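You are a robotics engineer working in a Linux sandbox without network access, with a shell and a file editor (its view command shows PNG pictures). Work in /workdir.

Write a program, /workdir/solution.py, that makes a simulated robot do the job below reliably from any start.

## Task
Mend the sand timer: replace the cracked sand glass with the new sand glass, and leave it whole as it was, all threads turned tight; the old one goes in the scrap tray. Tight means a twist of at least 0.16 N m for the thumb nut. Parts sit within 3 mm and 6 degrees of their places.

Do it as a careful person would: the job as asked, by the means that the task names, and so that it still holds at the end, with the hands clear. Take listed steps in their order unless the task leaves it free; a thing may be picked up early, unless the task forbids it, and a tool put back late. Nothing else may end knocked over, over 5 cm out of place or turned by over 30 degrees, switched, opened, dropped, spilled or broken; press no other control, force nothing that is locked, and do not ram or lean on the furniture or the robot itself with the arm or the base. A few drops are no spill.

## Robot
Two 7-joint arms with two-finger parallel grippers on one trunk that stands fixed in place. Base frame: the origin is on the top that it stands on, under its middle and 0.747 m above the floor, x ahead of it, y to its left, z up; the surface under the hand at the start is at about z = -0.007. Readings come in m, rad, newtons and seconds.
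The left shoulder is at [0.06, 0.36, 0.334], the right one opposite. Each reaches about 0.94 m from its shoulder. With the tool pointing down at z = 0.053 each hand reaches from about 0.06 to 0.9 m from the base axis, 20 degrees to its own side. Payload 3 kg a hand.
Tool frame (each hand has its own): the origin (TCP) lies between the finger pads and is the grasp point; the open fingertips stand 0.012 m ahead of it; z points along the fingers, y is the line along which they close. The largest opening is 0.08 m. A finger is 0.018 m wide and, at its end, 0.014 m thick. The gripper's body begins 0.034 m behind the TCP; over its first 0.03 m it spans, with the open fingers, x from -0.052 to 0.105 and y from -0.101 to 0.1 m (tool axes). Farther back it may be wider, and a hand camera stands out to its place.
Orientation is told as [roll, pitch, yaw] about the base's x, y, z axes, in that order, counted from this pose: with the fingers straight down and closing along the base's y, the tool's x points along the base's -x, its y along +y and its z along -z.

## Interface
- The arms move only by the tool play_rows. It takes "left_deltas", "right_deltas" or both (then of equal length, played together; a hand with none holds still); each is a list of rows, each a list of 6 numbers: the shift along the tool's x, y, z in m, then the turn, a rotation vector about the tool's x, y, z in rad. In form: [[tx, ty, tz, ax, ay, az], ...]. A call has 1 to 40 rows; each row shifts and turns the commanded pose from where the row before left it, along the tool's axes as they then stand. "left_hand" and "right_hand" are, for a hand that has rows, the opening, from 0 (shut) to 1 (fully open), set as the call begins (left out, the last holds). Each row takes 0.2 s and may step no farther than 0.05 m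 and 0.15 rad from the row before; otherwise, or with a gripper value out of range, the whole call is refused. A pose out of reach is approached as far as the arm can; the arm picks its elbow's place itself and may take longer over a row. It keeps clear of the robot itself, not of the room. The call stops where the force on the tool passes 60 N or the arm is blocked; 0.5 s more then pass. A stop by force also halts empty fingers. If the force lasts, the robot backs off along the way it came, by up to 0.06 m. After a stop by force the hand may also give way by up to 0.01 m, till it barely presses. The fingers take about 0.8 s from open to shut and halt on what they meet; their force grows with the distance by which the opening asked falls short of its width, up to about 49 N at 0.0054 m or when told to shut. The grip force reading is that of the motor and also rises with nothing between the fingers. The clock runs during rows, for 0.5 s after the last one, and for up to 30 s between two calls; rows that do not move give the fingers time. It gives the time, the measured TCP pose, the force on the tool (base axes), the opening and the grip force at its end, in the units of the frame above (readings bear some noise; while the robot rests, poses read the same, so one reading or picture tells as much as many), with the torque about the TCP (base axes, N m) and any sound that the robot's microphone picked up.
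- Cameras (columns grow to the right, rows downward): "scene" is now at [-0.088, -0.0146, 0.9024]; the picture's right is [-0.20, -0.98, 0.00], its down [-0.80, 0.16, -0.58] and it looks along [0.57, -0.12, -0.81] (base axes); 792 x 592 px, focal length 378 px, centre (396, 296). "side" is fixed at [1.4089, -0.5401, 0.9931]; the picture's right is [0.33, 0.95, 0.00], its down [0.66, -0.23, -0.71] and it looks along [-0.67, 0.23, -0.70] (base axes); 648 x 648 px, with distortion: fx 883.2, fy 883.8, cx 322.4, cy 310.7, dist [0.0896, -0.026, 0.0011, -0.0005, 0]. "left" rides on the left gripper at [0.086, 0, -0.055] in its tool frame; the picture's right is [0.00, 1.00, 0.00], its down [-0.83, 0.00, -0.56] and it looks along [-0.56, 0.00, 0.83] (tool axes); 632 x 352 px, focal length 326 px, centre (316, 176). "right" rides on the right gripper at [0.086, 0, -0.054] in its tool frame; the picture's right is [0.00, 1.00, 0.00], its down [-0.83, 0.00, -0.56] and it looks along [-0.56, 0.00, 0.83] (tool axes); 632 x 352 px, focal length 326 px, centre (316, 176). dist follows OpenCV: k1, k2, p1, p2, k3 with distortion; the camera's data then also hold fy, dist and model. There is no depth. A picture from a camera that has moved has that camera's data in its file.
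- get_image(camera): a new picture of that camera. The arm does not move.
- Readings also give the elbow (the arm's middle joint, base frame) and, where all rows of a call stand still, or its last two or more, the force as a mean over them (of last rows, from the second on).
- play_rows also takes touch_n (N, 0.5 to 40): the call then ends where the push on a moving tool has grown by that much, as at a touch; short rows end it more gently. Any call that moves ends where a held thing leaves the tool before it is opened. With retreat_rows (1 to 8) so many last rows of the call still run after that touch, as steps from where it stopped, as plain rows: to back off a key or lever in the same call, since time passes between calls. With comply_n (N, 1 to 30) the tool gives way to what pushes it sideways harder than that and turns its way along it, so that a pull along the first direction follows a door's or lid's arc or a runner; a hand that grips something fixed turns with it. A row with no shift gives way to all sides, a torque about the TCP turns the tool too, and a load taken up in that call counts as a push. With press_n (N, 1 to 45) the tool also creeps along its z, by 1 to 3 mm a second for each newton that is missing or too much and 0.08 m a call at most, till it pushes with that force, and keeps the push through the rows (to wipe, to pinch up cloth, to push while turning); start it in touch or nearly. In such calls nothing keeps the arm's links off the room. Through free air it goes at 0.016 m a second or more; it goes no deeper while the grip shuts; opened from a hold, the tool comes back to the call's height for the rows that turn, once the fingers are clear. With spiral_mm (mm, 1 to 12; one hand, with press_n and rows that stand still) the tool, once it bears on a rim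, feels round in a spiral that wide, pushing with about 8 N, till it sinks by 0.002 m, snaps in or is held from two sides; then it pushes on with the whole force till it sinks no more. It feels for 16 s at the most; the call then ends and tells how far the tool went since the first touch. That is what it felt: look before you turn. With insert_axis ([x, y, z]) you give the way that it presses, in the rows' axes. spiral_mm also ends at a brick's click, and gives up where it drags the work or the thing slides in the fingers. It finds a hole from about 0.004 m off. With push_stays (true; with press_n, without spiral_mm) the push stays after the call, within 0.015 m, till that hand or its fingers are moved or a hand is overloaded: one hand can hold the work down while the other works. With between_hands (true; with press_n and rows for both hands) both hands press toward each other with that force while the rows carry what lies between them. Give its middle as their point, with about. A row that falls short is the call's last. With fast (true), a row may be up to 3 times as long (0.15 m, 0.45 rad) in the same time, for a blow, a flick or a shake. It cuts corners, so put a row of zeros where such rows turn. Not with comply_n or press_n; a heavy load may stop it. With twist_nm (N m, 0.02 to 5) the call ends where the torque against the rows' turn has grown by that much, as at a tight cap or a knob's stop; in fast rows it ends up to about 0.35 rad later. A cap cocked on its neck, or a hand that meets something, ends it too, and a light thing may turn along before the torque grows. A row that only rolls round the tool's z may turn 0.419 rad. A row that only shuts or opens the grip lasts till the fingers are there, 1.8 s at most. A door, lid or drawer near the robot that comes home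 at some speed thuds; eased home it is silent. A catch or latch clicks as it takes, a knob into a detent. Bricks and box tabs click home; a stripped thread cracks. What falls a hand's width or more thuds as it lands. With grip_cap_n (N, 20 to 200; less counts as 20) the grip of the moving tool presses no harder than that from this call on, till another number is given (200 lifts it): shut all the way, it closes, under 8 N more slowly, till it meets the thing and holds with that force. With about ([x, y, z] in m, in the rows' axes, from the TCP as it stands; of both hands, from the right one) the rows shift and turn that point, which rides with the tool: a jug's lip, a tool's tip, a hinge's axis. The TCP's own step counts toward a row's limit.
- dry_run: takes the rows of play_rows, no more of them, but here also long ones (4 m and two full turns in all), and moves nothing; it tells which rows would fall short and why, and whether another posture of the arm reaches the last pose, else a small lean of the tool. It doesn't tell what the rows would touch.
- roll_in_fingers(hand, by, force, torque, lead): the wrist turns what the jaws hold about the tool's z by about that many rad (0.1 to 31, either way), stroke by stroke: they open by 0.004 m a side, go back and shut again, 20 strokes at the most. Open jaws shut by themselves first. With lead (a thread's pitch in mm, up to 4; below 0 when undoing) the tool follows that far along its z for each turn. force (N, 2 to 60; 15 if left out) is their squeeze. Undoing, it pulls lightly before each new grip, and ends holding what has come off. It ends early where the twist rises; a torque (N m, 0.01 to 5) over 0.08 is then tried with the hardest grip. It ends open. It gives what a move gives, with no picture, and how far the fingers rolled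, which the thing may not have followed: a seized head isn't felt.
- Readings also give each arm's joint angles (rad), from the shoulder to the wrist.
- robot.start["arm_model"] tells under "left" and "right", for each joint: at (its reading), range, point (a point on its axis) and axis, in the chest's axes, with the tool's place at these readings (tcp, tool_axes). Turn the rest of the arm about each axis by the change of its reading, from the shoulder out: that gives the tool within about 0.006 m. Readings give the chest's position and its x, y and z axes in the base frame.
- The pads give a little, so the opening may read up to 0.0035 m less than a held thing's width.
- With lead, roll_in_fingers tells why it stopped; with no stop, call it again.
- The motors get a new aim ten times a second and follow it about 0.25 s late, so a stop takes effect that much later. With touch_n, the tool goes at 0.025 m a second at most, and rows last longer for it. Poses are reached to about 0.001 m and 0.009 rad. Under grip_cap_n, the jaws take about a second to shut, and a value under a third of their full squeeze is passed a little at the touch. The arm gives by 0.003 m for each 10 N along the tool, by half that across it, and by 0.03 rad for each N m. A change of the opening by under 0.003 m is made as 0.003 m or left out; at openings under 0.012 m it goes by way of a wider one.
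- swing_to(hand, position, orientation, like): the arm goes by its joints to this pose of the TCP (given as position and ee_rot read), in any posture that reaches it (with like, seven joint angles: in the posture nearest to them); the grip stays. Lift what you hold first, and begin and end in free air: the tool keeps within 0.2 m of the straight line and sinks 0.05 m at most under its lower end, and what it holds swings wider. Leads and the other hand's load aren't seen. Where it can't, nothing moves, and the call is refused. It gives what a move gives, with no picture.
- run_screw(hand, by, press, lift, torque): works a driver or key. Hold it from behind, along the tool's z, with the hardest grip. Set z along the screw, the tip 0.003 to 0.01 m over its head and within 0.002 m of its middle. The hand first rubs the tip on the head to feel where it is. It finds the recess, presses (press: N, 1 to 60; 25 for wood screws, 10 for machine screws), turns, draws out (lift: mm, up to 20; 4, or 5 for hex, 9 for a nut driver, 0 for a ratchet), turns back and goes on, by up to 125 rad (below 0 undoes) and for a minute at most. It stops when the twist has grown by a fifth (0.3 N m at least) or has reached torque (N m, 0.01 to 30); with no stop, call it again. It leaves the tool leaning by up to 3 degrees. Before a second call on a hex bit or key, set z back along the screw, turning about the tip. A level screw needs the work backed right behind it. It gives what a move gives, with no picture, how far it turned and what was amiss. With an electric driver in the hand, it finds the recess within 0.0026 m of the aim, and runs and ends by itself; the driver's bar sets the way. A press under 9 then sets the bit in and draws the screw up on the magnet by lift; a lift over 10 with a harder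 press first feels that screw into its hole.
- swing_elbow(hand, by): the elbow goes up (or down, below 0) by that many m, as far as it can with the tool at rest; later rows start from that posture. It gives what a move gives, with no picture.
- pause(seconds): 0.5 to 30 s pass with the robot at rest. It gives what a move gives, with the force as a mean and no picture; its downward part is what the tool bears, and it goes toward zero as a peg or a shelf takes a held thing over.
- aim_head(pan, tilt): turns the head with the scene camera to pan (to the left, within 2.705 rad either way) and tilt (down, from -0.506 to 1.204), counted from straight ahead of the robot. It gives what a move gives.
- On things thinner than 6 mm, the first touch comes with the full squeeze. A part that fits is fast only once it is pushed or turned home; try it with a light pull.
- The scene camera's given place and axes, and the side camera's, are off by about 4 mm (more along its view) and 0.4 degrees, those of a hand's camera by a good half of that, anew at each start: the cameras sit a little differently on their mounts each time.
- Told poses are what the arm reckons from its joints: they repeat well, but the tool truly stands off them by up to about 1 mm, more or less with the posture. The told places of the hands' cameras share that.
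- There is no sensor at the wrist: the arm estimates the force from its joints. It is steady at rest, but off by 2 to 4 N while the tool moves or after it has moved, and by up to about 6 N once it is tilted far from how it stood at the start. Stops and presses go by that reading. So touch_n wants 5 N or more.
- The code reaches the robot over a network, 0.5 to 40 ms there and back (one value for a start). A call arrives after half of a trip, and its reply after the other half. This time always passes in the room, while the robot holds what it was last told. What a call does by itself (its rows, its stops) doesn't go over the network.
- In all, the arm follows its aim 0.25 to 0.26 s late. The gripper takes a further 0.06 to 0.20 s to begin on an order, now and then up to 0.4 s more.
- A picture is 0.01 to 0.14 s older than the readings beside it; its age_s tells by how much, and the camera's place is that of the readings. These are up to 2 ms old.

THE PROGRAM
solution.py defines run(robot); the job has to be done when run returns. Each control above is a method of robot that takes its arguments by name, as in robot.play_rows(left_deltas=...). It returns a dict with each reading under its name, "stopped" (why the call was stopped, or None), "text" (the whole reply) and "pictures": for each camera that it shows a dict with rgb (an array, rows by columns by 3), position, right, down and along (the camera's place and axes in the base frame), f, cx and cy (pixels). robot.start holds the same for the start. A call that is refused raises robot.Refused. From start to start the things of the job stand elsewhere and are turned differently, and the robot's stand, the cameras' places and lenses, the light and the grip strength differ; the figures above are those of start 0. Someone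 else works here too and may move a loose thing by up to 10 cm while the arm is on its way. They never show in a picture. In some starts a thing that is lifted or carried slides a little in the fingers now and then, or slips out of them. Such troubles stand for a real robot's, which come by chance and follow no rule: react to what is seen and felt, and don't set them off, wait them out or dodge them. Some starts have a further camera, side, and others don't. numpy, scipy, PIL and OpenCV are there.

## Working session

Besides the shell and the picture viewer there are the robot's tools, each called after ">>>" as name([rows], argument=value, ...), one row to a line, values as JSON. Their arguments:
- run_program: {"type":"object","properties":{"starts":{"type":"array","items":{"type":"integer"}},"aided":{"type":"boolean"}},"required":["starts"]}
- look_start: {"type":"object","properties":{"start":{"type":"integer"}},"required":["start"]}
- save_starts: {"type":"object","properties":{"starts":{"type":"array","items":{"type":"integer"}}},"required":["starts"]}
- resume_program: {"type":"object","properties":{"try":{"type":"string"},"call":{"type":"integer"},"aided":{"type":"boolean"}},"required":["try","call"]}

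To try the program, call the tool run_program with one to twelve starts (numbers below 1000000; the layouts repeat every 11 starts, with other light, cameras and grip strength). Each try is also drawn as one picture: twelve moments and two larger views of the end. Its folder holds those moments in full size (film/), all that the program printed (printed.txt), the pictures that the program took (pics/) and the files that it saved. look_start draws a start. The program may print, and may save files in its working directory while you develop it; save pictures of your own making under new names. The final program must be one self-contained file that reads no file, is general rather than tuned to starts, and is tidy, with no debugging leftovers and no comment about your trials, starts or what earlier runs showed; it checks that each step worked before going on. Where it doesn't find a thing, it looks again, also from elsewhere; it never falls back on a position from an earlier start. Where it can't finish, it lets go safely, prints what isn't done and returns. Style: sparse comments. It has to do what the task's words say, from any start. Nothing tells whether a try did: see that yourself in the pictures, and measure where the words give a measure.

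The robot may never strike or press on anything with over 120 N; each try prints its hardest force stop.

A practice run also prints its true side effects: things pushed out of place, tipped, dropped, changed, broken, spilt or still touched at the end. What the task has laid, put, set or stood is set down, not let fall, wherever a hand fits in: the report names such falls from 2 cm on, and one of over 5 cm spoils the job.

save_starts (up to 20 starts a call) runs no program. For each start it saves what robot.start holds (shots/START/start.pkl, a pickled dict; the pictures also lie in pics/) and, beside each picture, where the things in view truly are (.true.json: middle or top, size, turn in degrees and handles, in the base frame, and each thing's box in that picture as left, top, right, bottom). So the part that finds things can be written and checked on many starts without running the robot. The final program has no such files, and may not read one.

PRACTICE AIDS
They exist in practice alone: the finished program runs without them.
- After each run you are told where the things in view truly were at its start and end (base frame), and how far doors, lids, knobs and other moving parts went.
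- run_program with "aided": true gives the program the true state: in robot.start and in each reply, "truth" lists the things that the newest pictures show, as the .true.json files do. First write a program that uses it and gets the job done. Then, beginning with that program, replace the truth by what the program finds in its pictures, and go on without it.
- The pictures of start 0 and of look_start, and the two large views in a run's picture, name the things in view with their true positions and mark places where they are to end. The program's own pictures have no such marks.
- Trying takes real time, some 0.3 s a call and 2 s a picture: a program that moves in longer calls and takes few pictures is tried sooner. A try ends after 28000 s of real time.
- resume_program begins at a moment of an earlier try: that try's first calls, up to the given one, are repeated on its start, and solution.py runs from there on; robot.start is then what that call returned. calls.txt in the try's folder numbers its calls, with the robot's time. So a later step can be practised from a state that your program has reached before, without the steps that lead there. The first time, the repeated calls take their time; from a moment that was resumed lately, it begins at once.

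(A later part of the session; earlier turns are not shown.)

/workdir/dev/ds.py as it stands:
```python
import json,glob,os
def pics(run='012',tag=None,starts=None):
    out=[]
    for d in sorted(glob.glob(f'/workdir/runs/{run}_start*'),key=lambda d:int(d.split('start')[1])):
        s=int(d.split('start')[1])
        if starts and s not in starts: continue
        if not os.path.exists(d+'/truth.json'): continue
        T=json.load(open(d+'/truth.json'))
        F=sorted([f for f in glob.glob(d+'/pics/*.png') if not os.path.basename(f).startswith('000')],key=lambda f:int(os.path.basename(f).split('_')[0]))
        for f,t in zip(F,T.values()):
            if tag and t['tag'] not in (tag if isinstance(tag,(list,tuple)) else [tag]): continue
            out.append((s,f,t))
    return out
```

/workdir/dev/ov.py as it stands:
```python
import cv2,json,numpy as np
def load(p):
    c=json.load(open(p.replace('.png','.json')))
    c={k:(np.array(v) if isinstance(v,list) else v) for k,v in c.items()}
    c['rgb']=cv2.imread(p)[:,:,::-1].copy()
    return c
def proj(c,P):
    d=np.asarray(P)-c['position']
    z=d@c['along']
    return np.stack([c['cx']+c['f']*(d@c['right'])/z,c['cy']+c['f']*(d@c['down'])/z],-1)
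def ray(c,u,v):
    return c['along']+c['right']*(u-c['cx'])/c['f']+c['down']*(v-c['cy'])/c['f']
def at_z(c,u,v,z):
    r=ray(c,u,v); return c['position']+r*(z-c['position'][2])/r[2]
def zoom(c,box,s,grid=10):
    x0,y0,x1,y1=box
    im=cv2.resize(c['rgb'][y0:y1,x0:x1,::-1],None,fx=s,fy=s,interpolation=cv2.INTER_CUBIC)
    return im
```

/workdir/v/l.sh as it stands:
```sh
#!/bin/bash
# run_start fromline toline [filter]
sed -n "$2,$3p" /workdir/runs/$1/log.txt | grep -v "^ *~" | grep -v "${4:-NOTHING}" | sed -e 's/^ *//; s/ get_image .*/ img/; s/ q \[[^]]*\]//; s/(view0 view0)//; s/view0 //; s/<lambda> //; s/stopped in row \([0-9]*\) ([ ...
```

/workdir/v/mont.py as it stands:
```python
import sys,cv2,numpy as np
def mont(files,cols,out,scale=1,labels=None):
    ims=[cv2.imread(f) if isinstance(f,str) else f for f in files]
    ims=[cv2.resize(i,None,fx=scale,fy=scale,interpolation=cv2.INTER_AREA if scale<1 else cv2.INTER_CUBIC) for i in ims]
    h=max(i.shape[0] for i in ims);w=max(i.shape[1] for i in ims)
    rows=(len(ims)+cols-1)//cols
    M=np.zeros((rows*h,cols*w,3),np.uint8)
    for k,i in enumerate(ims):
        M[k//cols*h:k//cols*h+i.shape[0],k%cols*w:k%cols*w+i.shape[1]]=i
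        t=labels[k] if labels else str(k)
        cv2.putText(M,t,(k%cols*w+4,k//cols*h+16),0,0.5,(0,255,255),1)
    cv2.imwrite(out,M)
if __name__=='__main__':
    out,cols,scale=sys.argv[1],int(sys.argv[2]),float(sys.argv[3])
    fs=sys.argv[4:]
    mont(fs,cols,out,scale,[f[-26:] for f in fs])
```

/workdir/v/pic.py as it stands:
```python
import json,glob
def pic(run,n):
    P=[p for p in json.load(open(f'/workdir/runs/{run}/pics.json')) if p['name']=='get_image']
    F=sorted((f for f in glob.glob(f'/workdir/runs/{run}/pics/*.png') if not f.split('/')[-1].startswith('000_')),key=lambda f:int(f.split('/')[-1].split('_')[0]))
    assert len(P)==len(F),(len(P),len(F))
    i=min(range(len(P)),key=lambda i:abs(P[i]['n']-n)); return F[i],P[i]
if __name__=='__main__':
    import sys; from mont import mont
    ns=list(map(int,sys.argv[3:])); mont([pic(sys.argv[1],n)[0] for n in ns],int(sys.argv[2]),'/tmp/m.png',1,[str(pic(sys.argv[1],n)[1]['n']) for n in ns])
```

```bash
cd /workdir && W=230 v/l.sh 047_start40 1573 1730
```

```text
> screw_on first thumb nut
> take first thumb nut
739 _hand=0.4375 [503.7,132.8,225.9] [0.0,-0.1,-103.5] F [0.9,0.5,1.3] Tz-0.15 H [-1.8,-0.8,-3.7] o35.4 g0
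740 [539.8,-120.4,98.4] [0.3,0.2,15.1] F [-0.6,-0.4,0.5] Tz-0.10 H [-1.8,-0.7,-3.6] o35.4 g0
. 741 swing_to left [0.78,0.69,0.00,1.68,0.00,0.77,1.04]
742 [540.5,-120.6,72.0] [-0.1,0.2,15.0] F [-1.2,-0.3,2.5] Tz-0.06 H [-1.8,-0.9,-3.6] o35.4 g0
. 743 img
= recognise view743 first n0.008 -> True s0.79 [541.3,-120.7,-4.3]y36.1
744 [540.1,-120.5,91.8] [-0.1,0.2,15.0] F [-0.3,-0.4,0.5] Tz-0.16 H [-1.9,-0.8,-3.6] o35.4 g0
745 [541.8,-120.6,91.9] [0.1,0.1,-75.1] F [0.0,-0.4,0.8] Tz-0.18 H [-1.9,-0.8,-3.7] o35.4 g0
. 746 swing_to left [0.79,0.71,-0.01,1.67,0.01,0.76,-0.54]
747 [541.1,-121.0,71.9] [-0.1,0.1,-75.1] F [-1.9,-1.1,1.4] Tz-0.14 H [-1.9,-0.8,-3.6] o35.4 g0
. 748 img
= pinpoint first nstation -> (view743 view748) [540.9,-120.8,-4.3]y36.1 ERR[-0.1,-0.8,0.7]y0.0 t0
749 [541.0,-120.7,32.1] [-0.1,0.1,-75.1] F [1.1,0.0,1.0] Tz-0.13 H [-1.8,-0.8,-3.5] o35.4 g0
750 [541.0,-120.7,12.4] [-0.1,0.1,-75.1] F [-1.7,-0.4,0.4] Tz-0.08 H [-1.7,-0.8,-3.4] o35.4 g0
= lower [540.9,-120.8,12.2]y-75.0 -> 0.0002 
751 _hand=0 [541.1,-120.7,12.4] [-0.1,0.1,-75.1] F [-1.7,-0.6,0.4] Tz-0.07 H [-1.8,-0.6,-3.5] o23.1 g36
= grasp first n-> True 
752 [540.9,-120.4,36.5] [-0.1,0.1,-75.1] F [-1.5,-0.6,0.0] Tz-0.03 H [-1.8,-0.7,-3.5] o23.1 g36
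753 [541.1,-120.6,56.0] [-0.1,0.1,-75.1] F [1.0,-0.3,0.4] Tz-0.14 H [-1.8,-0.7,-3.5] o23.1 g36
> start_nut first thumb nut
754 [541.4,-120.2,107.9] [-0.1,0.1,-75.0] F [-0.1,0.0,2.3] Tz-0.16 H [-1.7,-0.7,-3.4] o23.1 g36
755 [492.6,89.1,207.7] [-0.2,-0.1,-32.1] F [-0.2,0.7,1.5] Tz-0.07 H [-1.5,-0.8,-3.2] o23.1 g36
. 756 img
= recognise view756 timer 0.008 -> True s0.61 [503.5,133.0,-4.3]y-104.2
757 [492.8,89.2,207.9] [-0.1,-0.2,57.7] F [-0.9,1.4,1.1] Tz-0.13 H [-1.5,-0.8,-3.2] o23.1 g36
. 758 img
= pinpoint timer -> (view756 view758) [503.2,133.3,-4.3]y-103.5 ERR[0.2,-0.7,0.0]y-0.5 t0
. 759 img
= gauge -> None held [-0.2,0.2,-16.0]y111.2t0.6 TRUE [1.6,0.8,-16.9]t0
760 [493.1,89.2,185.7] [-0.4,-0.5,58.1] F [-2.2,1.4,0.6] Tz-0.07 H [-1.5,-0.8,-3.3] o23.1 g36
761 [493.0,88.9,182.5] [-0.4,-0.4,58.2] F [-3.4,1.3,1.9] Tz-0.02 H [-1.5,-0.9,-3.3] o23.1 g36 TOUCH4
762 [492.9,89.0,182.4] [-0.4,-0.4,58.2] F [-2.6,0.6,1.8] Tz-0.05 H [-1.5,-0.9,-3.2] o23.1 g36 TOUCH3
= lower [492.8,89.6,175.8]y58.0t0.6 -> 0.006573 
Mishap: the first ndoesn't go onto its stud
763 [492.9,89.0,182.4] [-0.4,-0.4,58.2] F [-2.5,0.6,1.5] Tz-0.05 H [-1.4,-0.8,-3.3] o23.1 g36
764 [493.1,89.5,227.7] [-0.4,-0.4,58.2] F [0.4,-0.3,1.0] Tz-0.16 H [-1.5,-0.8,-3.3] o23.1 g36
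> screw_on first thumb nut
> recover first thumb nut
> lay_down first thumb nut
= free_place first n([0.1,-0.2,16.1]y0.0) [420.0,-100.0,-4.3]y-78.9
765 [493.0,89.5,227.5] [-0.4,-0.4,58.2] F [0.5,-0.3,0.8] Tz-0.15 H [-1.4,-0.9,-3.3] o23.1 g36
766 [419.3,-99.5,121.7] [-0.2,0.1,-79.2] F [-1.1,0.5,-0.8] Tz0.02 H [-1.5,-0.9,-3.3] o23.1 g36
767 [419.0,-98.9,56.1] [-0.2,0.1,-79.1] F [-1.0,-1.4,1.2] Tz-0.09 H [-1.4,-0.8,-3.3] o23.1 g36
768 [419.2,-99.4,12.1] [-0.2,0.2,-79.1] F [-0.1,-0.2,0.6] Tz0.17 H [-1.5,-0.8,-3.3] o23.1 g36 TOUCH26
769 [419.4,-99.4,12.1] [-0.2,0.2,-79.1] F [-0.5,0.0,0.8] Tz0.18 H [-1.4,-0.8,-3.4] o23.1 g37 TOUCH3
= lower [419.9,-100.2,7.8]y-78.9 -> 0.004253 
770 _hand=0.4887 [419.4,-99.4,12.1] [-0.2,0.2,-79.1] F [0.1,-0.1,0.3] Tz0.18 H [-1.4,-0.8,-3.3] o39.1 g0
771 [419.2,-99.6,72.4] [-0.2,0.2,-79.1] F [-1.4,-0.3,2.2] Tz-0.13 H [-1.4,-0.8,-3.3] o39.1 g0
> locate first n0.06
> look_round [419.5,-99.1,-4.3] 0.26
772 _hand=1 [419.1,-99.6,72.2] [-0.2,0.2,-79.1] F [-1.3,-0.3,2.2] Tz-0.13 H [-1.4,-0.8,-3.3] o79.6 g0
773 [418.9,-98.8,224.2] [-0.2,0.1,-79.0] F [-0.1,1.2,-0.7] Tz-0.20 H [-1.5,-0.9,-3.4] o79.6 g0
774 [357.7,-133.0,256.2] [0.1,20.1,22.2] F [0.2,-0.4,1.0] Tz-0.20 H [-1.5,-1.0,-3.3] o79.6 g0
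. 775 img
776 [375.0,-44.4,256.2] [0.0,19.9,-51.4] F [-0.6,-0.6,0.0] Tz-0.09 H [-1.6,-1.0,-3.4] o79.6 g0
. 777 img
778 [474.4,-56.4,256.2] [0.0,20.1,-135.7] F [-2.2,-0.3,0.8] Tz-0.24 H [-1.6,-0.8,-3.4] o79.6 g0
779 [475.3,-56.3,256.1] [0.0,20.1,-135.7] F [-2.0,0.4,1.0] Tz-0.30 H [-1.6,-1.0,-3.5] o79.6 g0
. 780 img
781 [470.7,-146.8,255.8] [-0.2,20.2,138.2] F [0.6,-0.8,1.5] Tz-0.17 H [-1.5,-0.9,-3.3] o79.6 g0
. 782 swing_to left [0.82,0.26,0.07,2.05,-0.16,0.49,-2.86]
. 783 img
= look_round [419.5,-99.1,-4.3] 0.26 -> (view775 view777 view780 view783) 
HUNT 1 first s0.87 e2.8 t0/0 r246 z9 3s
> look_round [420.0,-99.5,-2.3] 0.1321
784 _hand=1 [470.7,-146.9,255.3] [-0.1,20.1,138.1] F [0.0,-0.4,1.1] Tz-0.08 H [-1.5,-0.9,-3.3] o79.6 g0
785 [445.5,-122.9,252.7] [0.0,20.3,137.6] F [0.9,-1.9,0.5] Tz-0.09 H [-1.4,-0.9,-3.4] o79.6 g0
786 [445.2,-123.7,127.4] [-0.1,20.1,137.5] F [0.7,1.1,0.8] Tz-0.25 H [-1.6,-0.9,-3.4] o79.6 g0
. 787 img
788 [447.5,-78.7,127.9] [-0.1,20.0,-139.1] F [-3.4,0.8,0.1] Tz-0.06 H [-1.6,-1.0,-3.4] o79.6 g0
. 789 swing_to left [1.03,0.43,-0.12,2.06,-0.46,0.73,-1.15]
. 790 img
791 [398.0,-72.1,128.0] [-0.1,20.1,-51.0] F [-0.8,-0.3,1.7] Tz-0.11 H [-1.6,-1.0,-3.3] o79.6 g0
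. 792 img
793 [389.5,-116.8,127.8] [0.3,20.0,25.7] F [-1.6,-0.6,2.0] Tz-0.04 H [-1.5,-1.0,-3.3] o79.6 g0
. 794 img
= look_round [420.0,-99.5,-2.3] 0.1321 -> (view787 view790 view792 view794) 
HUNT 1 first s0.95 e2.6 t0/0 r246 z9 2s
= locate first n0.06 -> [419.9,-99.6,-2.4]y0.0t0.3 
= seated first n-> False 
795 _hand=0.475 [389.5,-116.7,127.7] [0.3,20.0,25.6] F [-1.8,-0.6,2.0] Tz-0.03 H [-1.6,-1.0,-3.3] o38.8 g0
= handy first n-> True 
> take first thumb nut
796 _hand=0.4375 [389.5,-116.7,127.6] [0.3,20.0,25.6] F [-1.7,-0.6,2.1] Tz-0.03 H [-1.6,-0.9,-3.3] o34.7 g0
797 [419.7,-100.1,124.0] [0.0,0.2,15.2] F [-0.9,0.4,-0.3] Tz0.04 H [-1.5,-1.1,-3.2] o34.7 g0
. 798 swing_to left [0.89,0.41,0.01,2.10,-0.01,0.63,1.18]
799 [420.2,-99.2,91.6] [0.0,0.1,15.1] F [-0.6,1.4,0.9] Tz-0.22 H [-1.6,-1.0,-3.3] o34.7 g0
. 800 img
= recognise view800 first n0.008 -> True s0.78 [420.1,-99.4,-4.3]y-0.0
801 [419.7,-99.6,91.4] [0.1,0.2,-75.1] F [-1.7,-1.3,1.7] Tz-0.06 H [-1.5,-1.0,-3.3] o34.7 g0
. 802 swing_to left [0.90,0.48,0.00,2.09,-0.00,0.58,-0.40]
803 [420.1,-99.7,72.4] [-0.1,0.2,-75.0] F [-2.1,0.4,0.6] Tz-0.16 H [-1.6,-1.2,-3.1] o34.7 g0
. 804 img
> seek first thumb nut
805 [419.8,-99.3,336.0] [0.0,0.1,-74.9] F [0.7,-0.3,-1.1] Tz-0.09 H [-1.6,-1.2,-3.2] o34.7 g0
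806 [419.5,-99.7,335.6] [0.4,20.0,-50.9] F [-1.9,3.0,0.8] Tz-0.02 H [-1.5,-1.1,-3.2] o34.7 g0
. 807 img
= recognise view807 first n0.14 -> True s0.66 [472.0,-44.8,-4.3]y-0.0
Mishap: the first nstands too close to something
808 [419.6,-99.6,335.7] [0.4,20.0,-51.0] F [-1.9,3.1,0.8] Tz-0.02 H [-1.5,-1.0,-3.2] o34.7 g0
809 [419.6,-99.7,335.6] [0.4,20.0,-51.0] F [-1.7,3.0,0.7] Tz-0.01 H [-1.5,-1.1,-3.1] o34.7 g0
> screw_on first thumb nut
> recover first thumb nut
> locate first n0.2
> look_round [472.0,-44.8,-4.3] 0.26
810 _hand=1 [419.3,-99.7,335.6] [0.1,20.3,-51.1] F [-2.6,2.9,0.9] Tz-0.01 H [-1.5,-1.1,-3.2] o79.6 g0
```

```bash
cd /workdir && cat dev/hv.py; cat dev/surv.py | head -40; cd v && python pic.py 047_start33 2 834 836 838 841
```

```text
exec(open('/workdir/dev/t_mc.py').read().split("def parkall")[0])
from pic import pic
import re
def handview(f,load,held,opening):
    v=lv(f); R=np.array([[0,1,0],[-.83,0,-.56],[-.56,0,.83]]).T*Arm.FLIP[:,None]
    v.hand=v.camera@Pose(np.array([-.086,0,.054]),Rotation.from_matrix(R).as_matrix()).inverse(); half=opening/2
    finger = np.r_[patch([-0.011, 0.011], [half - 0.001, half + 0.016], -0.014), patch([-0.011, 0.011], [half - 0.001, half + 0.017], 0.002), patch([-0.014, 0.014], [half + 0.002, half + 0.036], 0.034)]
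    for side in (1, -1): v.cover(v.hand.apply(finger * [1, side, 1]))
    for s in load.solids: v.cover((v.hand @ held).apply(s.at + np.concatenate([ring(r + 0.002, z) for r, z in s.profile])))
    return v
exec(open('/workdir/dev/vis.py').read())
class Fake:
    Refused=Exception
    def __init__(s,n):
        s.start=pickle.load(open(f'/workdir/shots/{n}/start.pkl','rb'))
def surveyed(n,f=None):
    f=f or sorted(glob.glob(f'/workdir/runs/02[01]_start{n}/pics/004_scene.png'))[0]
    job=Job(Fake(n%11)); job.retire=lambda a:None; job.head_view=lambda pan=None: lv(f)
    job.survey(); return job
PX=400
def topview(job,ext=(0.0,0.95,-0.75,0.65)):
    xs=np.arange(ext[1],ext[0],-1/PX); ys=np.arange(ext[3],ext[2],-1/PX)
    P=np.stack(np.meshgrid(xs,ys,[job.bench.z],indexing='ij'),-1)[:,:,0]
    u=job.bench.view.project(P).astype(np.float32)
    im=cv2.remap(job.bench.view.rgb[:,:,::-1],u[...,0],u[...,1],cv2.INTER_LINEAR)
    px=lambda p:(int((ext[3]-p[1])*PX),int((ext[1]-p[0])*PX))
    return np.ascontiguousarray(im),P,px
def outl(im,m,c):
    cv2.drawContours(im,cv2.findContours(np.uint8(m),cv2.RETR_LIST,cv2.CHAIN_APPROX_NONE)[0],-1,c,1)
def quick(n):
    f,P=pickle.load(open('/workdir/dev/surv.pkl','rb'))[n]
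    job=Job(Fake(n%11))
    for t,p in zip((job.frame,job.tray,job.new),P): t.pose=Pose(*p)
    job.bench=Bench(lv(f),job.frame.pose.p); job.bench.map_out([job.frame,job.tray],[job.new]); return job
```

View /tmp/m.png

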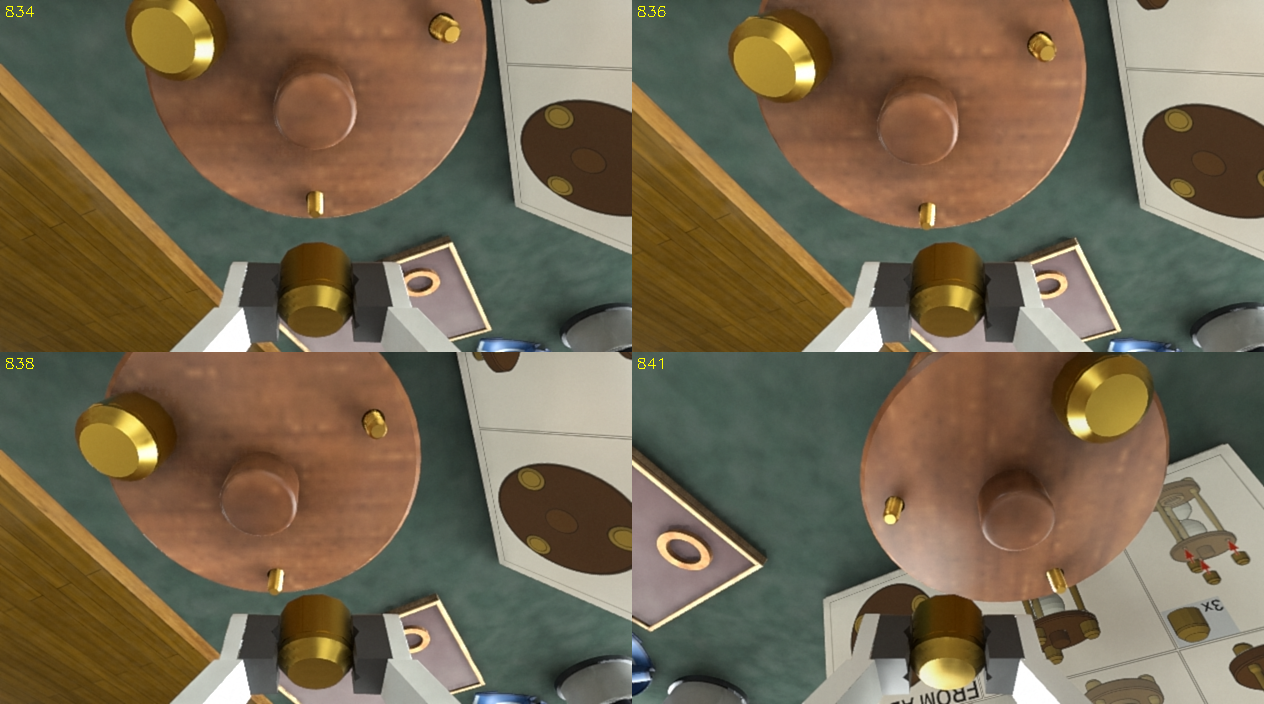

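```bash
cd /workdir && cat dev/vis.py | head -40; cat runs/047_start33/mounts.json; echo; grep -h -A22 "> start_nut" runs/04[47]_*/log.txt | grep "= lower" | sed 's/.*-> //' | sort -g | tr '\n' ' '; echo; grep -h -A22 "> start_nut" runs/04[467]_*/log.txt | grep "= pinpoint" | sed 's/.*ERR//' | tr '\n' ' '
```

```text
import sys,json,glob,pickle
sys.path[:0]=['/workdir/dev','/workdir/v']
exec(''.join(open(f).read() for f in sorted(glob.glob('/workdir/src/[a-z]_*.py'))))
import ov
from ds import pics
from mont import mont
def lv(f): return View(ov.load(f))
def draw(v,items,s=2,edges=False,box=None):
    im=cv2.resize(v.rgb[:,:,::-1],None,fx=s,fy=s,interpolation=cv2.INTER_CUBIC)
    if edges:
        v.find_edges()
        for u in v.edges: cv2.circle(im,tuple(np.int32((u+0.5)*s)),0,(255,255,0),-1)
    for so,po in items:
        pts,n,e,gap=v.match(so,po)
        for u,g in zip(v.project(po.apply(pts)),gap): cv2.circle(im,tuple(np.int32((u+0.5)*s)),1,(0,255,0) if g<1.6 else (0,0,255),-1)
    if box: im=im[box[1]*s:box[3]*s,box[0]*s:box[2]*s]
    return im
def T(t,name,i=0): return [x for x in t['truth'] if x['name']==name][i]
def tframe(t):
    f=T(t,'timer frame'); return upright(np.array(f['centre'])-[0,0,0.0853],math.radians(f['yaw']+90))
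def timer(nuts=(0,1,2)):
    s=moved(DISC,UP*PLATE_Z)+FRAME
    for k in nuts: s=s+moved(NUT,POSTS[k]+UP*NUT_Z)
    return s
def grid(r,step,rz=0,sz=None):
    a=np.arange(-r,r+1e-9,step); z=np.arange(-rz,rz+1e-9,sz or step)
    return np.stack(np.meshgrid(a,a,z),-1).reshape(-1,3)
def single(v,S,p,r=0.009,rz=0.009):
    g=grid(r,0.001,rz,0.0015); sc=v.scan(S,p,g,2.5); p=Pose(p.p+g[sc.argmax()],p.R)
    return refine([v],S,p,[.003,.003,.003,0,0,.05])[0]
def calib(vs,S,p0):
    P=[single(v,S,p0) for v in vs]
    A=np.concatenate([np.c_[np.eye(3),-v.camera.R] for v in vs]+[np.c_[np.zeros((3,3)),np.eye(3)*0.1]])
    x=np.linalg.lstsq(A,np.concatenate([q.p for q in P]+[np.zeros(3)]),rcond=None)[0]
    m0=upright(x[3:])
    for v in vs: v.camera=v.camera@m0
    q,m=refine(vs,S,Pose(x[:3],P[0].R),[.003,.003,.003,0,0,.05],[.002]*3+[.005]*3)
    for v in vs: v.camera=v.camera@m
    return q,m0@m
def shape_stats(items,names):
{"left": [[-0.0032102096445902873, -0.00036965693944618653, 0.002111177870077827], [[0.9999992745152892, 0.0005008517753323871, -0.001095498240212949], [-0.0005013617719439377, 0.9999997660598625, -0.00046531343627215726], [0.0010952649308712972, 0.0004658623396332481, 0.999999291683255]]], "right": [[0.0008875007353432995, 0.0017726983402413382, -0.0035949809103413316], [[0.9999999855782633, -5.29002187482183e-06, -0.00016975125569967725], [5.492917210453191e-06, 0.9999992856462899, 0.0011952726624872563], [0.000169744811418707, -0.0011952735776789426, 0.9999992712536212]]]}
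0.002565  0.002859  0.002861  0.002917  0.002935  0.002963  0.003076  0.003108  0.003108  0.003124  0.003174  0.003194  0.003301  0.003321  0.003338  0.003381  0.003428  0.003465  0.006573  
[-0.0,-0.5,0.1]y0.3 t0 [-0.3,-0.8,0.1]y0.5 t0 [-0.1,0.1,-0.5]y-0.6 t0 [0.3,-0.1,-0.5]y0.8 t0 [-0.1,-0.0,-0.5]y0.0 t0 [-0.5,-0.6,-0.3]y-0.1 t0 [-0.2,-0.3,-0.3]y0.2 t0 [0.2,-0.8,-0.3]y0.5 t0 [-0.8,1.0,0.1]y-0.2 t0 [-0.8,0.8,0.1]y0.8 t0 [-1.4,0.9,0.1]y0.1 t0 [0.1,0.6,0.0]y0.9 t0 [0.5,-0.1,0.0]y0.1 t0 [0.0,-0.9,-0.6]y0.1 t0 [0.1,0.1,-0.6]y0.5 t0 [-0.4,0.6,-0.6]y0.3 t0 [0.5,-0.1,-0.1]y0.8 t0 [0.1,-0.6,-0.1]y1.0 t0 [0.0,-0.4,-0.1]y0.3 t0 [-0.1,-0.1,-0.3]y0.3 t0 [-0.2,-0.4,-0.3]y0.1 t0 [0.4,0.3,-0.3]y0.5 t0 [-0.1,-0.9,0.2]y-0.2 t0 [0.8,-0.9,0.2]y0.0 t0 [-0.0,0.0,0.2]y-0.3 t0 [0.4,-0.4,-0.4]y0.5 t0 [-0.1,-0.4,-0.4]y0.9 t0 [0.2,-0.2,-0.4]y-0.1 t0 [-0.4,-0.4,0.2]y-0.2 t0 [-0.5,-0.8,0.2]y0.3 t0 [-0.2,0.4,0.2]y0.3 t0 [0.0,-0.2,0.2]y0.4 t0 [-0.4,-0.1,0.2]y0.2 t0 [0.3,0.0,0.2]y-0.2 t0 [-0.3,-0.0,-0.4]y0.1 t0 [0.1,-0.4,-0.4]y0.2 t0 [0.2,0.3,-0.4]y0.2 t0 [0.7,-0.6,-1.0]y0.0 t0 [-0.4,0.2,-1.0]y0.9 t0 [0.5,-0.2,0.3]y-0.4 t0 [0.1,-0.5,0.3]y-0.3 t0 [0.8,-0.2,0.3]y-0.2 t0 [0.6,-0.1,0.5]y0.0 t0 [0.1,-17.0,0.5]y21.9 t0 [-0.1,-0.1,-0.6]y-0.6 t0 [-0.0,-0.3,-0.6]y-0.4 t0 [-0.5,-0.6,-0.6]y0.4 t0 [0.4,0.3,-0.8]y0.2 t0 [-0.3,0.7,-0.8]y0.7 t0 [-0.1,0.3,-0.8]y-0.1 t0 [0.2,-0.7,0.0]y-0.5 t0 [0.3,-1.1,0.0]y-0.4 t0 [-0.1,-0.7,0.0]y0.6 t0 [0.0,-0.7,0.0]y-0.2 t0 
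```

```bash
cd /workdir && W=230 v/l.sh 047_start33 1720 1756; cd v && python pic.py 047_start40 2 756 758 800 804
```

```text
797 [562.9,-270.5,171.9] [-0.2,0.0,-169.7] F [0.1,0.1,2.1] Tz-0.10 H [-0.1,-0.1,1.1] o22.6 g44
798 [563.0,-270.5,171.3] [-0.3,-0.1,-79.8] F [1.1,1.6,3.1] Tz-0.05 H [-0.2,-0.1,0.9] o22.6 g44
799 [563.1,-270.5,171.3] [-0.3,-0.1,-79.9] F [-0.2,1.8,3.6] Tz-0.06 H [-0.3,0.0,0.9] o22.6 g44
800 _hand=0.3625 [563.0,-270.5,171.2] [-0.4,-0.1,-79.9] F [0.6,1.7,-1.5] Tz-0.05 H [-0.3,0.1,0.9] o28.6 g0
. 801 img
= offset view801 first n[563.0,-270.5,155.1]y0.0 -> [0.0,0.0,0.0] 
802 [562.7,-270.4,168.7] [0.0,0.0,-169.6] F [0.2,0.6,-1.4] Tz0.03 H [-0.2,0.1,0.9] o28.6 g0
. 803 img
= follow first n(view801 view803) -> -0.04445 s0.72 rise 0.86 nut [563.2,-270.8,155.1]y-11.8 ERR[0.2,0.4,0.5]y0.2 t0
= nut_rise first n(view801 view803) -> 0.0008147 
804 [562.9,-270.3,171.2] [0.0,0.0,-169.7] F [-0.1,0.6,-2.2] Tz-0.07 H [-0.3,0.0,0.9] o28.6 g0
805 _hand=0 [562.9,-270.3,171.1] [0.0,0.0,-169.7] F [-0.1,1.0,-2.2] Tz-0.05 H [-0.3,0.0,0.9] o23.0 g44
806 [562.9,-270.3,171.1] [0.0,0.0,-169.7] F [-1.0,0.7,0.2] Tz-0.04 H [-0.1,0.0,1.0] o23.0 g44
807 [562.7,-270.4,170.4] [0.0,-0.1,-50.0] F [-2.2,-1.9,4.5] Tz-0.10 H [-0.2,0.1,1.0] o23.0 g44
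808 [562.7,-270.4,170.4] [0.0,-0.1,-50.0] F [-2.1,-1.9,4.5] Tz-0.09 H [-0.2,0.0,0.9] o23.0 g44
809 _hand=0.3625 [562.5,-270.4,170.4] [0.0,-0.1,-50.1] F [-0.8,-1.3,-1.1] Tz-0.08 H [-0.2,0.1,0.8] o29.0 g0
. 810 img
= offset view810 first n[562.5,-270.4,154.4]y0.0 -> [0.0,0.5,0.0] 
811 [562.2,-270.7,168.7] [0.0,0.2,-169.8] F [-0.3,1.2,-0.9] Tz-0.05 H [-0.1,0.0,0.8] o29.0 g0
. 812 img
= follow first n(view810 view812) -> -0.008229 s0.72 rise 0.20 nut [562.8,-270.3,154.4]y-12.3 ERR[0.8,0.3,0.5]y-0.3 t0
= nut_rise first n(view810 view812) -> 0.0001302 
813 [562.2,-270.5,213.4] [0.0,0.2,-170.0] F [0.3,0.6,-3.7] Tz-0.15 H [-0.2,-0.3,0.9] o29.0 g0
> screw_on second thumb nut
```

View /tmp/m.png

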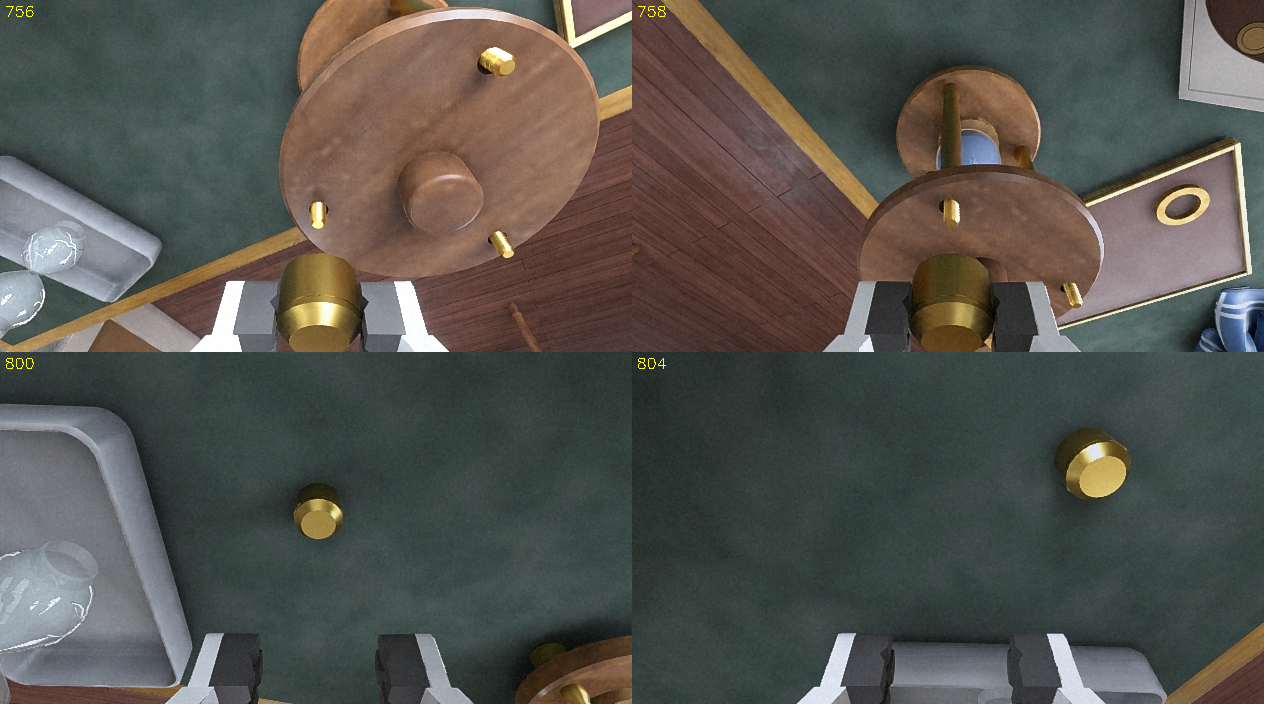

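```bash
cd /workdir && grep "\. \(756\|758\|759\|800\|804\|807\) get_image" runs/047_start40/log.txt | cut -c1-300;  W=200 v/l.sh 047_start40 1730 1915 " img\|^[0-9]"; sed -n 1897,1925p runs/047_start40/log.txt | grep -v "~" | cut -c1-200
```

```text
  . 756 get_image left timer[503,134,81]y-73 new s[504,133,83]y129 top p[504,133,159]y-73 thumb[580,520,5]y-173 thumb[559,641,5]y-142 thumb[493,90,200]y170 crack[491,-224,57]y-45
  . 758 get_image left timer[503,134,81]y-73 new s[504,133,83]y129 top p[504,133,159]y-73 thumb[580,520,5]y-173 thumb[559,641,5]y-142 thumb[493,91,201]y-100 crack[491,-224,57]y-45
  . 759 get_image left timer[503,134,81]y-73 new s[504,133,83]y129 top p[504,133,159]y-73 thumb[580,520,5]y-173 thumb[559,641,5]y-142 thumb[493,91,201]y-100 crack[491,-224,57]y-45
  . 800 get_image left timer[503,134,81]y-73 new s[504,133,83]y129 top p[504,133,159]y-73 thumb[580,520,5]y-173 thumb[559,641,5]y-142 thumb[420,-99,5]y123 crack[491,-224,57]y-45
  . 804 get_image left timer[503,134,81]y-73 new s[504,133,83]y129 top p[504,133,159]y-73 thumb[580,520,5]y-173 thumb[559,641,5]y-142 thumb[471,-44,5]y117 crack[491,-224,57]y-45
   . 807 get_image left timer[503,134,81]y-73 new s[504,133,83]y129 top p[504,133,159]y-73 thumb[580,520,5]y-173 thumb[559,641,5]y-142 thumb[471,-44,5]y117 crack[491,-224,57]y-45
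811 [416.1,-86.7,335.9] [0.1,20.1,29.7] F [-0.7,-0.1,2.2] Tz-0.02 H [-1.5,-1.1,-3.2] o79.6 g0
812 [416.0,-87.1,255.9] [0.1,20.2,29.5] F [-0.1,-0.1,3.3] Tz0.10 H [-1.5,-1.0,-3.2] o79.6 g0
. 813 img
814 [421.1,3.3,255.7] [-0.1,19.9,-43.6] F [-0.9,-0.1,0.3] Tz-0.26 H [-1.5,-1.1,-3.3] o79.6 g0
. 815 img
816 [521.6,4.9,255.9] [0.0,19.9,-128.4] F [-1.4,0.2,1.5] Tz-0.30 H [-2.1,-1.0,-3.0] o79.6 g0
. 817 img
818 [528.3,-86.0,255.5] [0.1,20.2,145.3] F [-0.9,-1.0,2.9] Tz-0.13 H [-2.0,-1.1,-3.0] o79.6 g0
819 [528.7,-85.6,255.6] [0.1,20.2,145.4] F [-0.8,-0.8,2.6] Tz-0.15 H [-2.1,-1.1,-3.0] o79.6 g0
. 820 img
= look_round [472.0,-44.8,-4.3] 0.26 -> (view813 view815 view817 view820) 
HUNT 2 first s0.91 e2.5 t0/0 r180 z9 11s
> look_round [471.2,-44.3,-2.6] 0.1318
821 _hand=1 [528.7,-85.6,255.6] [0.1,20.2,145.4] F [-0.9,-0.8,2.6] Tz-0.16 H [-2.1,-1.1,-3.0] o79.6 g0
822 [499.4,-64.9,250.9] [0.2,20.3,144.9] F [-1.5,-0.5,0.3] Tz-0.10 H [-2.2,-1.1,-3.1] o79.6 g0
823 [499.8,-64.7,127.1] [0.1,20.2,144.9] F [-2.2,-1.3,0.8] Tz-0.12 H [-2.2,-1.2,-3.0] o79.6 g0
. 824 img
825 [499.5,-64.6,144.5] [0.1,20.2,144.9] F [-0.8,-1.3,0.1] Tz-0.18 H [-2.0,-1.1,-3.0] o79.6 g0
826 [496.1,-19.8,144.2] [0.3,20.0,-131.8] F [-1.5,-1.5,1.3] Tz-0.18 H [-2.1,-1.0,-3.2] o79.6 g0
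. 827 swing_to left [0.77,0.38,0.02,2.08,-0.52,0.78,-1.13]
828 [496.3,-19.7,127.5] [-0.1,19.8,-132.0] F [-1.5,-0.4,2.1] Tz-0.15 H [-2.1,-1.0,-3.2] o79.6 g0
. 829 img
830 [495.7,-19.8,137.1] [-0.1,19.8,-132.0] F [-0.8,0.3,0.8] Tz-0.18 H [-2.1,-1.0,-3.2] o79.6 g0
831 [446.2,-20.4,144.8] [-0.1,20.0,-43.6] F [-0.4,-0.8,3.0] Tz-0.01 H [-2.1,-1.0,-3.3] o79.6 g0
. 832 img
833 [442.9,-65.1,141.1] [0.0,20.1,33.2] F [-0.6,0.8,2.2] Tz0.01 H [-2.1,-1.0,-3.2] o79.6 g0
834 [442.4,-65.2,127.4] [0.0,20.1,33.1] F [-1.9,-0.8,3.9] Tz-0.01 H [-2.1,-1.0,-3.3] o79.6 g0
. 835 img
= look_round [471.2,-44.3,-2.6] 0.1318 -> (view824 view829 view832 view835) 
HUNT 1 first s0.94 e2.4 t0/0 r180 z9 2s
= locate first n0.2 -> [470.8,-44.4,-2.6]y-0.0t0.2 
= seated first n-> False 
836 _hand=0.475 [442.5,-65.2,127.5] [0.0,20.1,33.1] F [-1.9,-0.9,3.9] Tz0.01 H [-2.1,-1.0,-3.2] o38.4 g0
= handy first n-> False 
> pick_up first n(0.0247 [470.8,-45.4,12.1]y-90.0t10.0 0.023 0.037 [1.8,0.0,-16.3]y0.0t10.0)
837 _hand=0.4625 [442.5,-65.2,127.5] [0.0,20.1,33.1] F [-1.8,-0.9,4.0] Tz0.00 H [-2.2,-1.0,-3.2] o38.4 g0
838 [471.1,-52.9,127.2] [0.0,10.1,-90.1] F [-1.2,0.5,1.2] Tz-0.13 H [-2.2,-1.1,-3.3] o38.4 g0
839 [471.1,-52.5,51.2] [-0.1,10.1,-90.0] F [-2.1,0.5,2.2] Tz-0.13 H [-2.1,-0.9,-3.1] o38.4 g0
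840 [471.2,-45.2,11.7] [-0.1,10.1,-90.0] F [-0.7,0.6,2.7] Tz-0.08 H [-2.1,-0.9,-3.1] o38.4 g0
= lower [470.8,-45.4,12.1]y-90.0t10.0 [-0.0,-173.6,984.8] -> -0.0004381 
841 _hand=0 [471.2,-45.1,11.6] [-0.1,10.1,-90.0] F [-0.7,0.7,2.8] Tz-0.06 H [-2.1,-1.0,-3.1] o22.8 g36
842 [471.1,-52.5,51.3] [-0.1,10.1,-90.0] F [0.1,-0.1,1.1] Tz-0.11 H [-2.2,-1.0,-3.1] o22.8 g36
> lay_down first thumb nut
= free_place first n([1.0,-0.0,16.4]y0.0t10.0) [420.0,-100.0,-4.3]y-78.9
843 [471.2,-52.7,52.9] [-0.1,10.1,-90.0] F [0.1,0.3,1.0] Tz-0.07 H [-2.2,-1.0,-3.2] o22.8 g36
844 [420.4,-101.2,56.4] [0.0,10.0,-79.1] F [-0.1,0.4,1.2] Tz-0.12 H [-2.1,-0.9,-3.1] o22.8 g36
845 [420.3,-101.1,56.9] [0.0,10.0,-79.1] F [0.1,0.5,0.8] Tz-0.13 H [-2.0,-0.9,-3.2] o22.8 g36
846 [420.1,-100.9,11.6] [0.0,10.0,-79.1] F [-0.5,0.1,2.4] Tz-0.18 H [-2.1,-1.0,-3.0] o22.8 g36 TOUCH26
847 [420.1,-101.0,11.5] [0.0,10.0,-79.1] F [-0.8,-0.1,2.2] Tz-0.18 H [-2.2,-0.9,-3.1] o22.8 g36 TOUCH3
= lower [420.2,-101.0,8.1]y-78.9t10.0 -> 0.003391 
848 _hand=0.485 [420.1,-101.1,11.5] [0.0,10.0,-79.1] F [-0.5,-0.1,2.0] Tz-0.18 H [-2.1,-1.0,-3.0] o38.8 g0
849 [420.3,-101.1,71.1] [0.0,10.0,-79.1] F [-1.0,-0.1,2.6] Tz0.04 H [-2.1,-1.0,-3.1] o38.8 g0
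> locate first n0.06
> look_round [419.9,-100.0,-4.3] 0.26
850 _hand=1 [420.3,-101.2,70.9] [0.0,10.0,-79.1] F [-1.2,-0.1,2.4] Tz0.03 H [-2.1,-1.0,-3.1] o79.9 g0
851 [420.0,-100.8,223.7] [0.0,10.0,-79.0] F [-1.4,-0.3,1.6] Tz-0.09 H [-2.2,-1.0,-3.2] o79.9 g0
852 [358.9,-134.7,255.5] [0.0,20.2,22.3] F [-1.5,-0.4,0.8] Tz-0.02 H [-2.0,-0.8,-3.2] o79.9 g0
. 853 img
854 [376.1,-45.6,254.8] [0.0,20.1,-51.3] F [-0.3,0.2,-0.7] Tz-0.08 H [-2.0,-0.9,-3.2] o79.9 g0
855 [376.3,-45.3,255.9] [0.0,20.1,-51.2] F [-0.8,0.4,-0.5] Tz-0.08 H [-2.0,-1.0,-3.2] o79.9 g0
. 856 img
857 [476.5,-58.2,255.6] [-0.3,20.0,-135.9] F [-0.7,-0.4,0.1] Tz-0.20 H [-2.0,-0.8,-3.1] o79.9 g0
858 [476.3,-58.2,255.7] [-0.2,20.0,-135.8] F [-0.6,-0.5,0.1] Tz-0.21 H [-2.0,-0.8,-3.0] o79.9 g0
. 859 img
860 [476.3,-58.2,255.7] [-0.2,20.0,-135.8] F [-0.6,-0.4,0.1] Tz-0.22 H [-2.1,-0.9,-3.1] o79.9 g0
861 [471.7,-147.8,255.5] [-0.1,20.0,138.1] F [-0.3,2.1,1.1] Tz-0.19 H [-2.0,-0.8,-3.2] o79.9 g0
. 862 swing_to left [0.85,0.26,0.04,2.05,-0.14,0.49,-2.87]
. 863 img
= look_round [419.9,-100.0,-4.3] 0.26 -> (view853 view856 view859 view863) 
HUNT 1 first s0.90 e2.7 t0/0 r246 z9 3s
> look_round [420.8,-100.2,-2.6] 0.1318
864 _hand=1 [471.5,-147.5,255.5] [-0.1,20.0,138.2] F [-0.9,0.8,1.2] Tz-0.12 H [-2.1,-0.8,-3.1] o79.9 g0
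865 [446.0,-124.2,252.1] [-0.1,20.0,137.7] F [1.5,-1.6,0.4] Tz-0.20 H [-2.1,-0.9,-3.2] o79.9 g0
866 [445.8,-123.8,127.8] [-0.1,20.0,137.7] F [-1.8,-0.5,-0.2] Tz-0.01 H [-2.2,-0.7,-3.2] o79.9 g0
. 867 img
868 [445.8,-123.7,127.9] [-0.1,20.0,137.7] F [-1.5,-0.5,-0.2] Tz-0.01 H [-2.3,-0.6,-3.2] o79.9 g0
869 [448.6,-78.3,127.1] [0.0,20.1,-139.2] F [-1.5,-0.8,0.3] Tz-0.21 H [-2.2,-0.6,-3.0] o79.9 g0
. 870 swing_to left [1.06,0.43,-0.15,2.05,-0.44,0.73,-1.17]
. 871 img
872 [398.8,-73.3,127.6] [0.0,20.0,-51.1] F [-2.0,1.3,0.3] Tz-0.12 H [-2.3,-0.6,-3.0] o79.9 g0
. 873 img
874 [390.7,-117.0,127.9] [0.2,20.1,25.8] F [-2.9,-1.0,-0.1] Tz-0.06 H [-2.2,-0.6,-3.0] o79.9 g0
. 875 swing_to left [0.88,0.43,0.02,2.03,0.46,0.82,1.00]
. 876 img
= look_round [420.8,-100.2,-2.6] 0.1318 -> (view867 view871 view873 view876) 
HUNT 1 first s0.95 e3.0 t0/0 r246 z9 2s
= locate first n0.06 -> [420.3,-100.2,-2.4]y0.0 
= seated first n-> False 
877 _hand=0.475 [390.1,-117.9,127.2] [0.2,20.2,25.7] F [-2.6,-0.7,-0.8] Tz-0.09 H [-2.1,-0.6,-3.0] o37.7 g0
= handy first n-> True 
> take first thumb nut
878 _hand=0.4375 [390.1,-117.9,127.2] [0.2,20.2,25.7] F [-2.7,-0.8,-0.8] Tz-0.09 H [-2.1,-0.7,-3.2] o34.7 g0
879 [390.0,-116.8,127.3] [0.2,20.2,25.7] F [-2.4,-0.9,-0.8] Tz-0.14 H [-2.1,-0.6,-3.0] o34.7 g0
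880 [419.5,-100.2,124.0] [0.0,0.0,14.8] F [-1.0,0.7,1.8] Tz-0.04 H [-2.1,-0.7,-3.0] o34.7 g0
881 [420.5,-100.2,91.6] [0.0,0.0,14.8] F [1.0,-0.1,2.0] Tz-0.09 H [-2.2,-0.8,-3.0] o34.7 g0
. 882 img
= recognise view882 first n0.008 -> True s0.77 [420.7,-100.2,-4.3]y0.0
883 [420.9,-100.4,91.8] [0.0,0.0,-75.3] F [0.4,0.5,1.6] Tz-0.06 H [-2.2,-0.7,-3.0] o34.7 g0
884 [420.1,-100.3,72.4] [0.0,0.0,-75.2] F [0.8,1.1,1.8] Tz-0.08 H [-2.1,-0.7,-2.9] o34.7 g0
. 885 img
= pinpoint first nstation -> (view882 view885) [420.3,-100.2,-4.3]y0.0 ERR[-0.7,-1.2,0.7]y-0.0 t0
886 [420.2,-100.1,32.1] [0.0,0.0,-75.2] F [-0.2,-0.3,0.4] Tz0.03 H [-2.1,-0.7,-2.9] o34.7 g0
887 [419.4,-100.1,12.4] [0.0,0.0,-75.2] F [-1.7,-0.4,0.3] Tz-0.14 H [-2.2,-0.7,-2.9] o34.7 g0
= lower [420.3,-100.2,12.2]y-75.0 -> 0.0002 
888 _hand=0 [419.4,-100.1,12.4] [0.0,0.0,-75.2] F [-1.8,-0.5,0.2] Tz-0.14 H [-2.2,-0.6,-3.0] o23.1 g35
= grasp first n-> True 
889 [420.4,-100.0,36.5] [0.0,0.0,-75.2] F [-2.1,-1.4,0.9] Tz-0.23 H [-2.1,-0.7,-2.9] o23.1 g36
890 [419.8,-100.1,56.1] [0.0,0.0,-75.2] F [-0.1,-0.6,-0.3] Tz-0.13 H [-2.2,-0.7,-2.9] o23.1 g36
> start_nut first thumb nut
891 [420.1,-99.2,105.9] [0.0,0.0,-75.2] F [-0.5,-1.3,-1.1] Tz-0.09 H [-2.1,-0.7,-2.9] o23.1 g36
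892 [492.4,89.5,208.3] [0.0,0.0,-32.1] F [-1.8,0.0,0.7] Tz-0.11 H [-1.8,-0.8,-2.9] o23.1 g36
. 893 img
= recognise view893 timer 0.008 -> True s0.64 [503.1,132.8,-4.3]y-104.2
894 [492.1,88.7,208.6] [0.0,-0.2,57.8] F [-1.9,-2.5,0.4] Tz-0.07 H [-1.8,-0.8,-2.9] o23.1 g36
. 895 img
= pinpoint timer -> (view893 view895) [503.3,132.9,-4.3]y-103.4 ERR[0.3,-1.1,0.0]y-0.4 t0
. 896 img
= gauge -> None held [-0.2,-0.2,-16.4]y75.2t0.8 TRUE [1.0,0.8,-17.6]t0
897 [492.1,89.5,186.6] [-0.1,-0.8,58.2] F [-0.6,-1.8,0.1] Tz-0.10 H [-1.8,-0.8,-3.0] o23.1 g36
898 [493.1,89.6,186.4] [-0.1,-0.8,58.2] F [-1.0,-2.1,0.1] Tz-0.13 H [-1.7,-0.7,-2.9] o23.1 g36
899 [492.6,89.2,186.0] [-0.1,-0.8,58.2] F [-0.3,-2.0,0.4] Tz-0.17 H [-1.8,-0.9,-2.9] o23.1 g36
 > start_nut first thumb nut
  . 891 t1317 l 3 [0.0,0.0,-49.3] 0.00 > p [420.1,-99.2,105.9] [0.0,0.0,-75.2] F [-0.5,-1.3,-1.1] Tz-0.09 H [-2.1,-0.7,-2.9] q [0.69,0.46,0.21] o23.1 g36
  . 892 t1319 l 9 [118.8,165.1,-102.6] -0.75 > p [492.4,89.5,208.3] [0.0,0.0,-32.1] F [-1.8,0.0,0.7] Tz-0.11 H [-1.8,-0.8,-2.9] q [0.49,0.07,0.07] o23.1 g36
  . 893 get_image left timer[503,134,81]y-73 new s[504,133,83]y129 top p[504,133,159]y-73 thumb[580,520,5]y-173 thumb[559,641,5]y-142 thumb[492,90,201]y172 crack[491,-224,57]y-45
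  = recognise view893 timer 0.008 -> True s0.64 [503.1,132.8,-4.3]y-104.2
  . 894 t1322 l 12 [0.5,-0.3,-0.0] -1.57 > p [492.1,88.7,208.6] [0.0,-0.2,57.8] F [-1.9,-2.5,0.4] Tz-0.07 H [-1.8,-0.8,-2.9] q [0.53,0.07,0.03] o23.1 g36
  . 895 get_image left timer[503,134,81]y-73 new s[504,133,83]y129 top p[504,133,159]y-73 thumb[580,520,5]y-173 thumb[559,641,5]y-142 thumb[492,90,201]y-98 crack[491,-224,57]y-45
  = pinpoint timer <lambda> -> (view893 view895) [503.3,132.9,-4.3]y-103.4 ERR[0.3,-1.1,0.0]y-0.4 t0
  . 896 get_image left timer[503,134,81]y-73 new s[504,133,83]y129 top p[504,133,159]y-73 thumb[580,520,5]y-173 thumb[559,641,5]y-142 thumb[492,90,201]y-98 crack[491,-224,57]y-45
  = gauge -> None held [-0.2,-0.2,-16.4]y75.2t0.8 TRUE [1.0,0.8,-17.6]t0
  . 897 t1324 l 4 [-0.3,-0.3,22.0] 0.00 > p [492.1,89.5,186.6] [-0.1,-0.8,58.2] F [-0.6,-1.8,0.1] Tz-0.10 H [-1.8,-0.8,-3.0] q [0.53,0.10,0.03] o23.1 g36
  . 898 t1325 l 2 [-0.1,-0.4,0.3] 0.00 > p [493.1,89.6,186.4] [-0.1,-0.8,58.2] F [-1.0,-2.1,0.1] Tz-0.13 H [-1.7,-0.7,-2.9] q [0.53,0.11,0.03] o23.1 g36
  . 899 t1326 l 2 [0.4,0.2,0.1] 0.00 > p [492.6,89.2,186.0] [-0.1,-0.8,58.2] F [-0.3,-2.0,0.4] Tz-0.17 H [-1.8,-0.9,-2.9] q [0.53,0.11,0.03] o23.1 g36
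  . 900 t1327 l 6 [0.1,0.0,9.8] 0.00 uch_n=5 > p [492.2,88.6,179.3] [-0.1,-0.8,58.2] F [-0.7,-1.7,0.7] Tz-0.19 H [-1.7,-0.8,-2.9] q [0.53,0.12,0.03] o23.1 g36 stopped in row 6 (left hand): the force o
  . 901 t1328 l 3 [0.0,0.0,3.1] 0.00 uch_n=5 > p [492.2,88.6,179.3] [-0.1,-0.8,58.2] F [-0.7,-1.6,0.8] Tz-0.18 H [-1.7,-0.7,-2.9] q [0.53,0.12,0.03] o23.1 g36 stopped in row 3 (left hand): the force o
  = lower [492.6,89.3,176.2]y57.9t0.8 -> 0.003112 
  . 902 t1329 l 2 [-0.6,0.2,0.8] 0.00 > p [492.2,88.6,179.3] [-0.1,-0.8,58.1] F [-1.0,-4.1,2.3] Tz-0.18 H [-1.7,-0.8,-3.0] q [0.53,0.12,0.03] o23.1 g36
  . 903 t1332 l 13 [-0.5,-1.2,0.7] 4.71 > p [492.6,88.4,178.4] [-0.4,0.3,148.0] F [-1.1,-1.8,4.7] Tz-0.03 H [-1.7,-0.7,-2.9] q [0.16,0.13,0.40] o23.1 g36
  . 904 t1333 l 2 [0.7,0.1,-0.0] 0.00 > p [492.6,88.4,178.4] [-0.4,0.2,148.0] F [-1.6,1.0,5.2] Tz-0.02 H [-1.6,-0.7,-2.9] q [0.16,0.13,0.40] o23.1 g36
```

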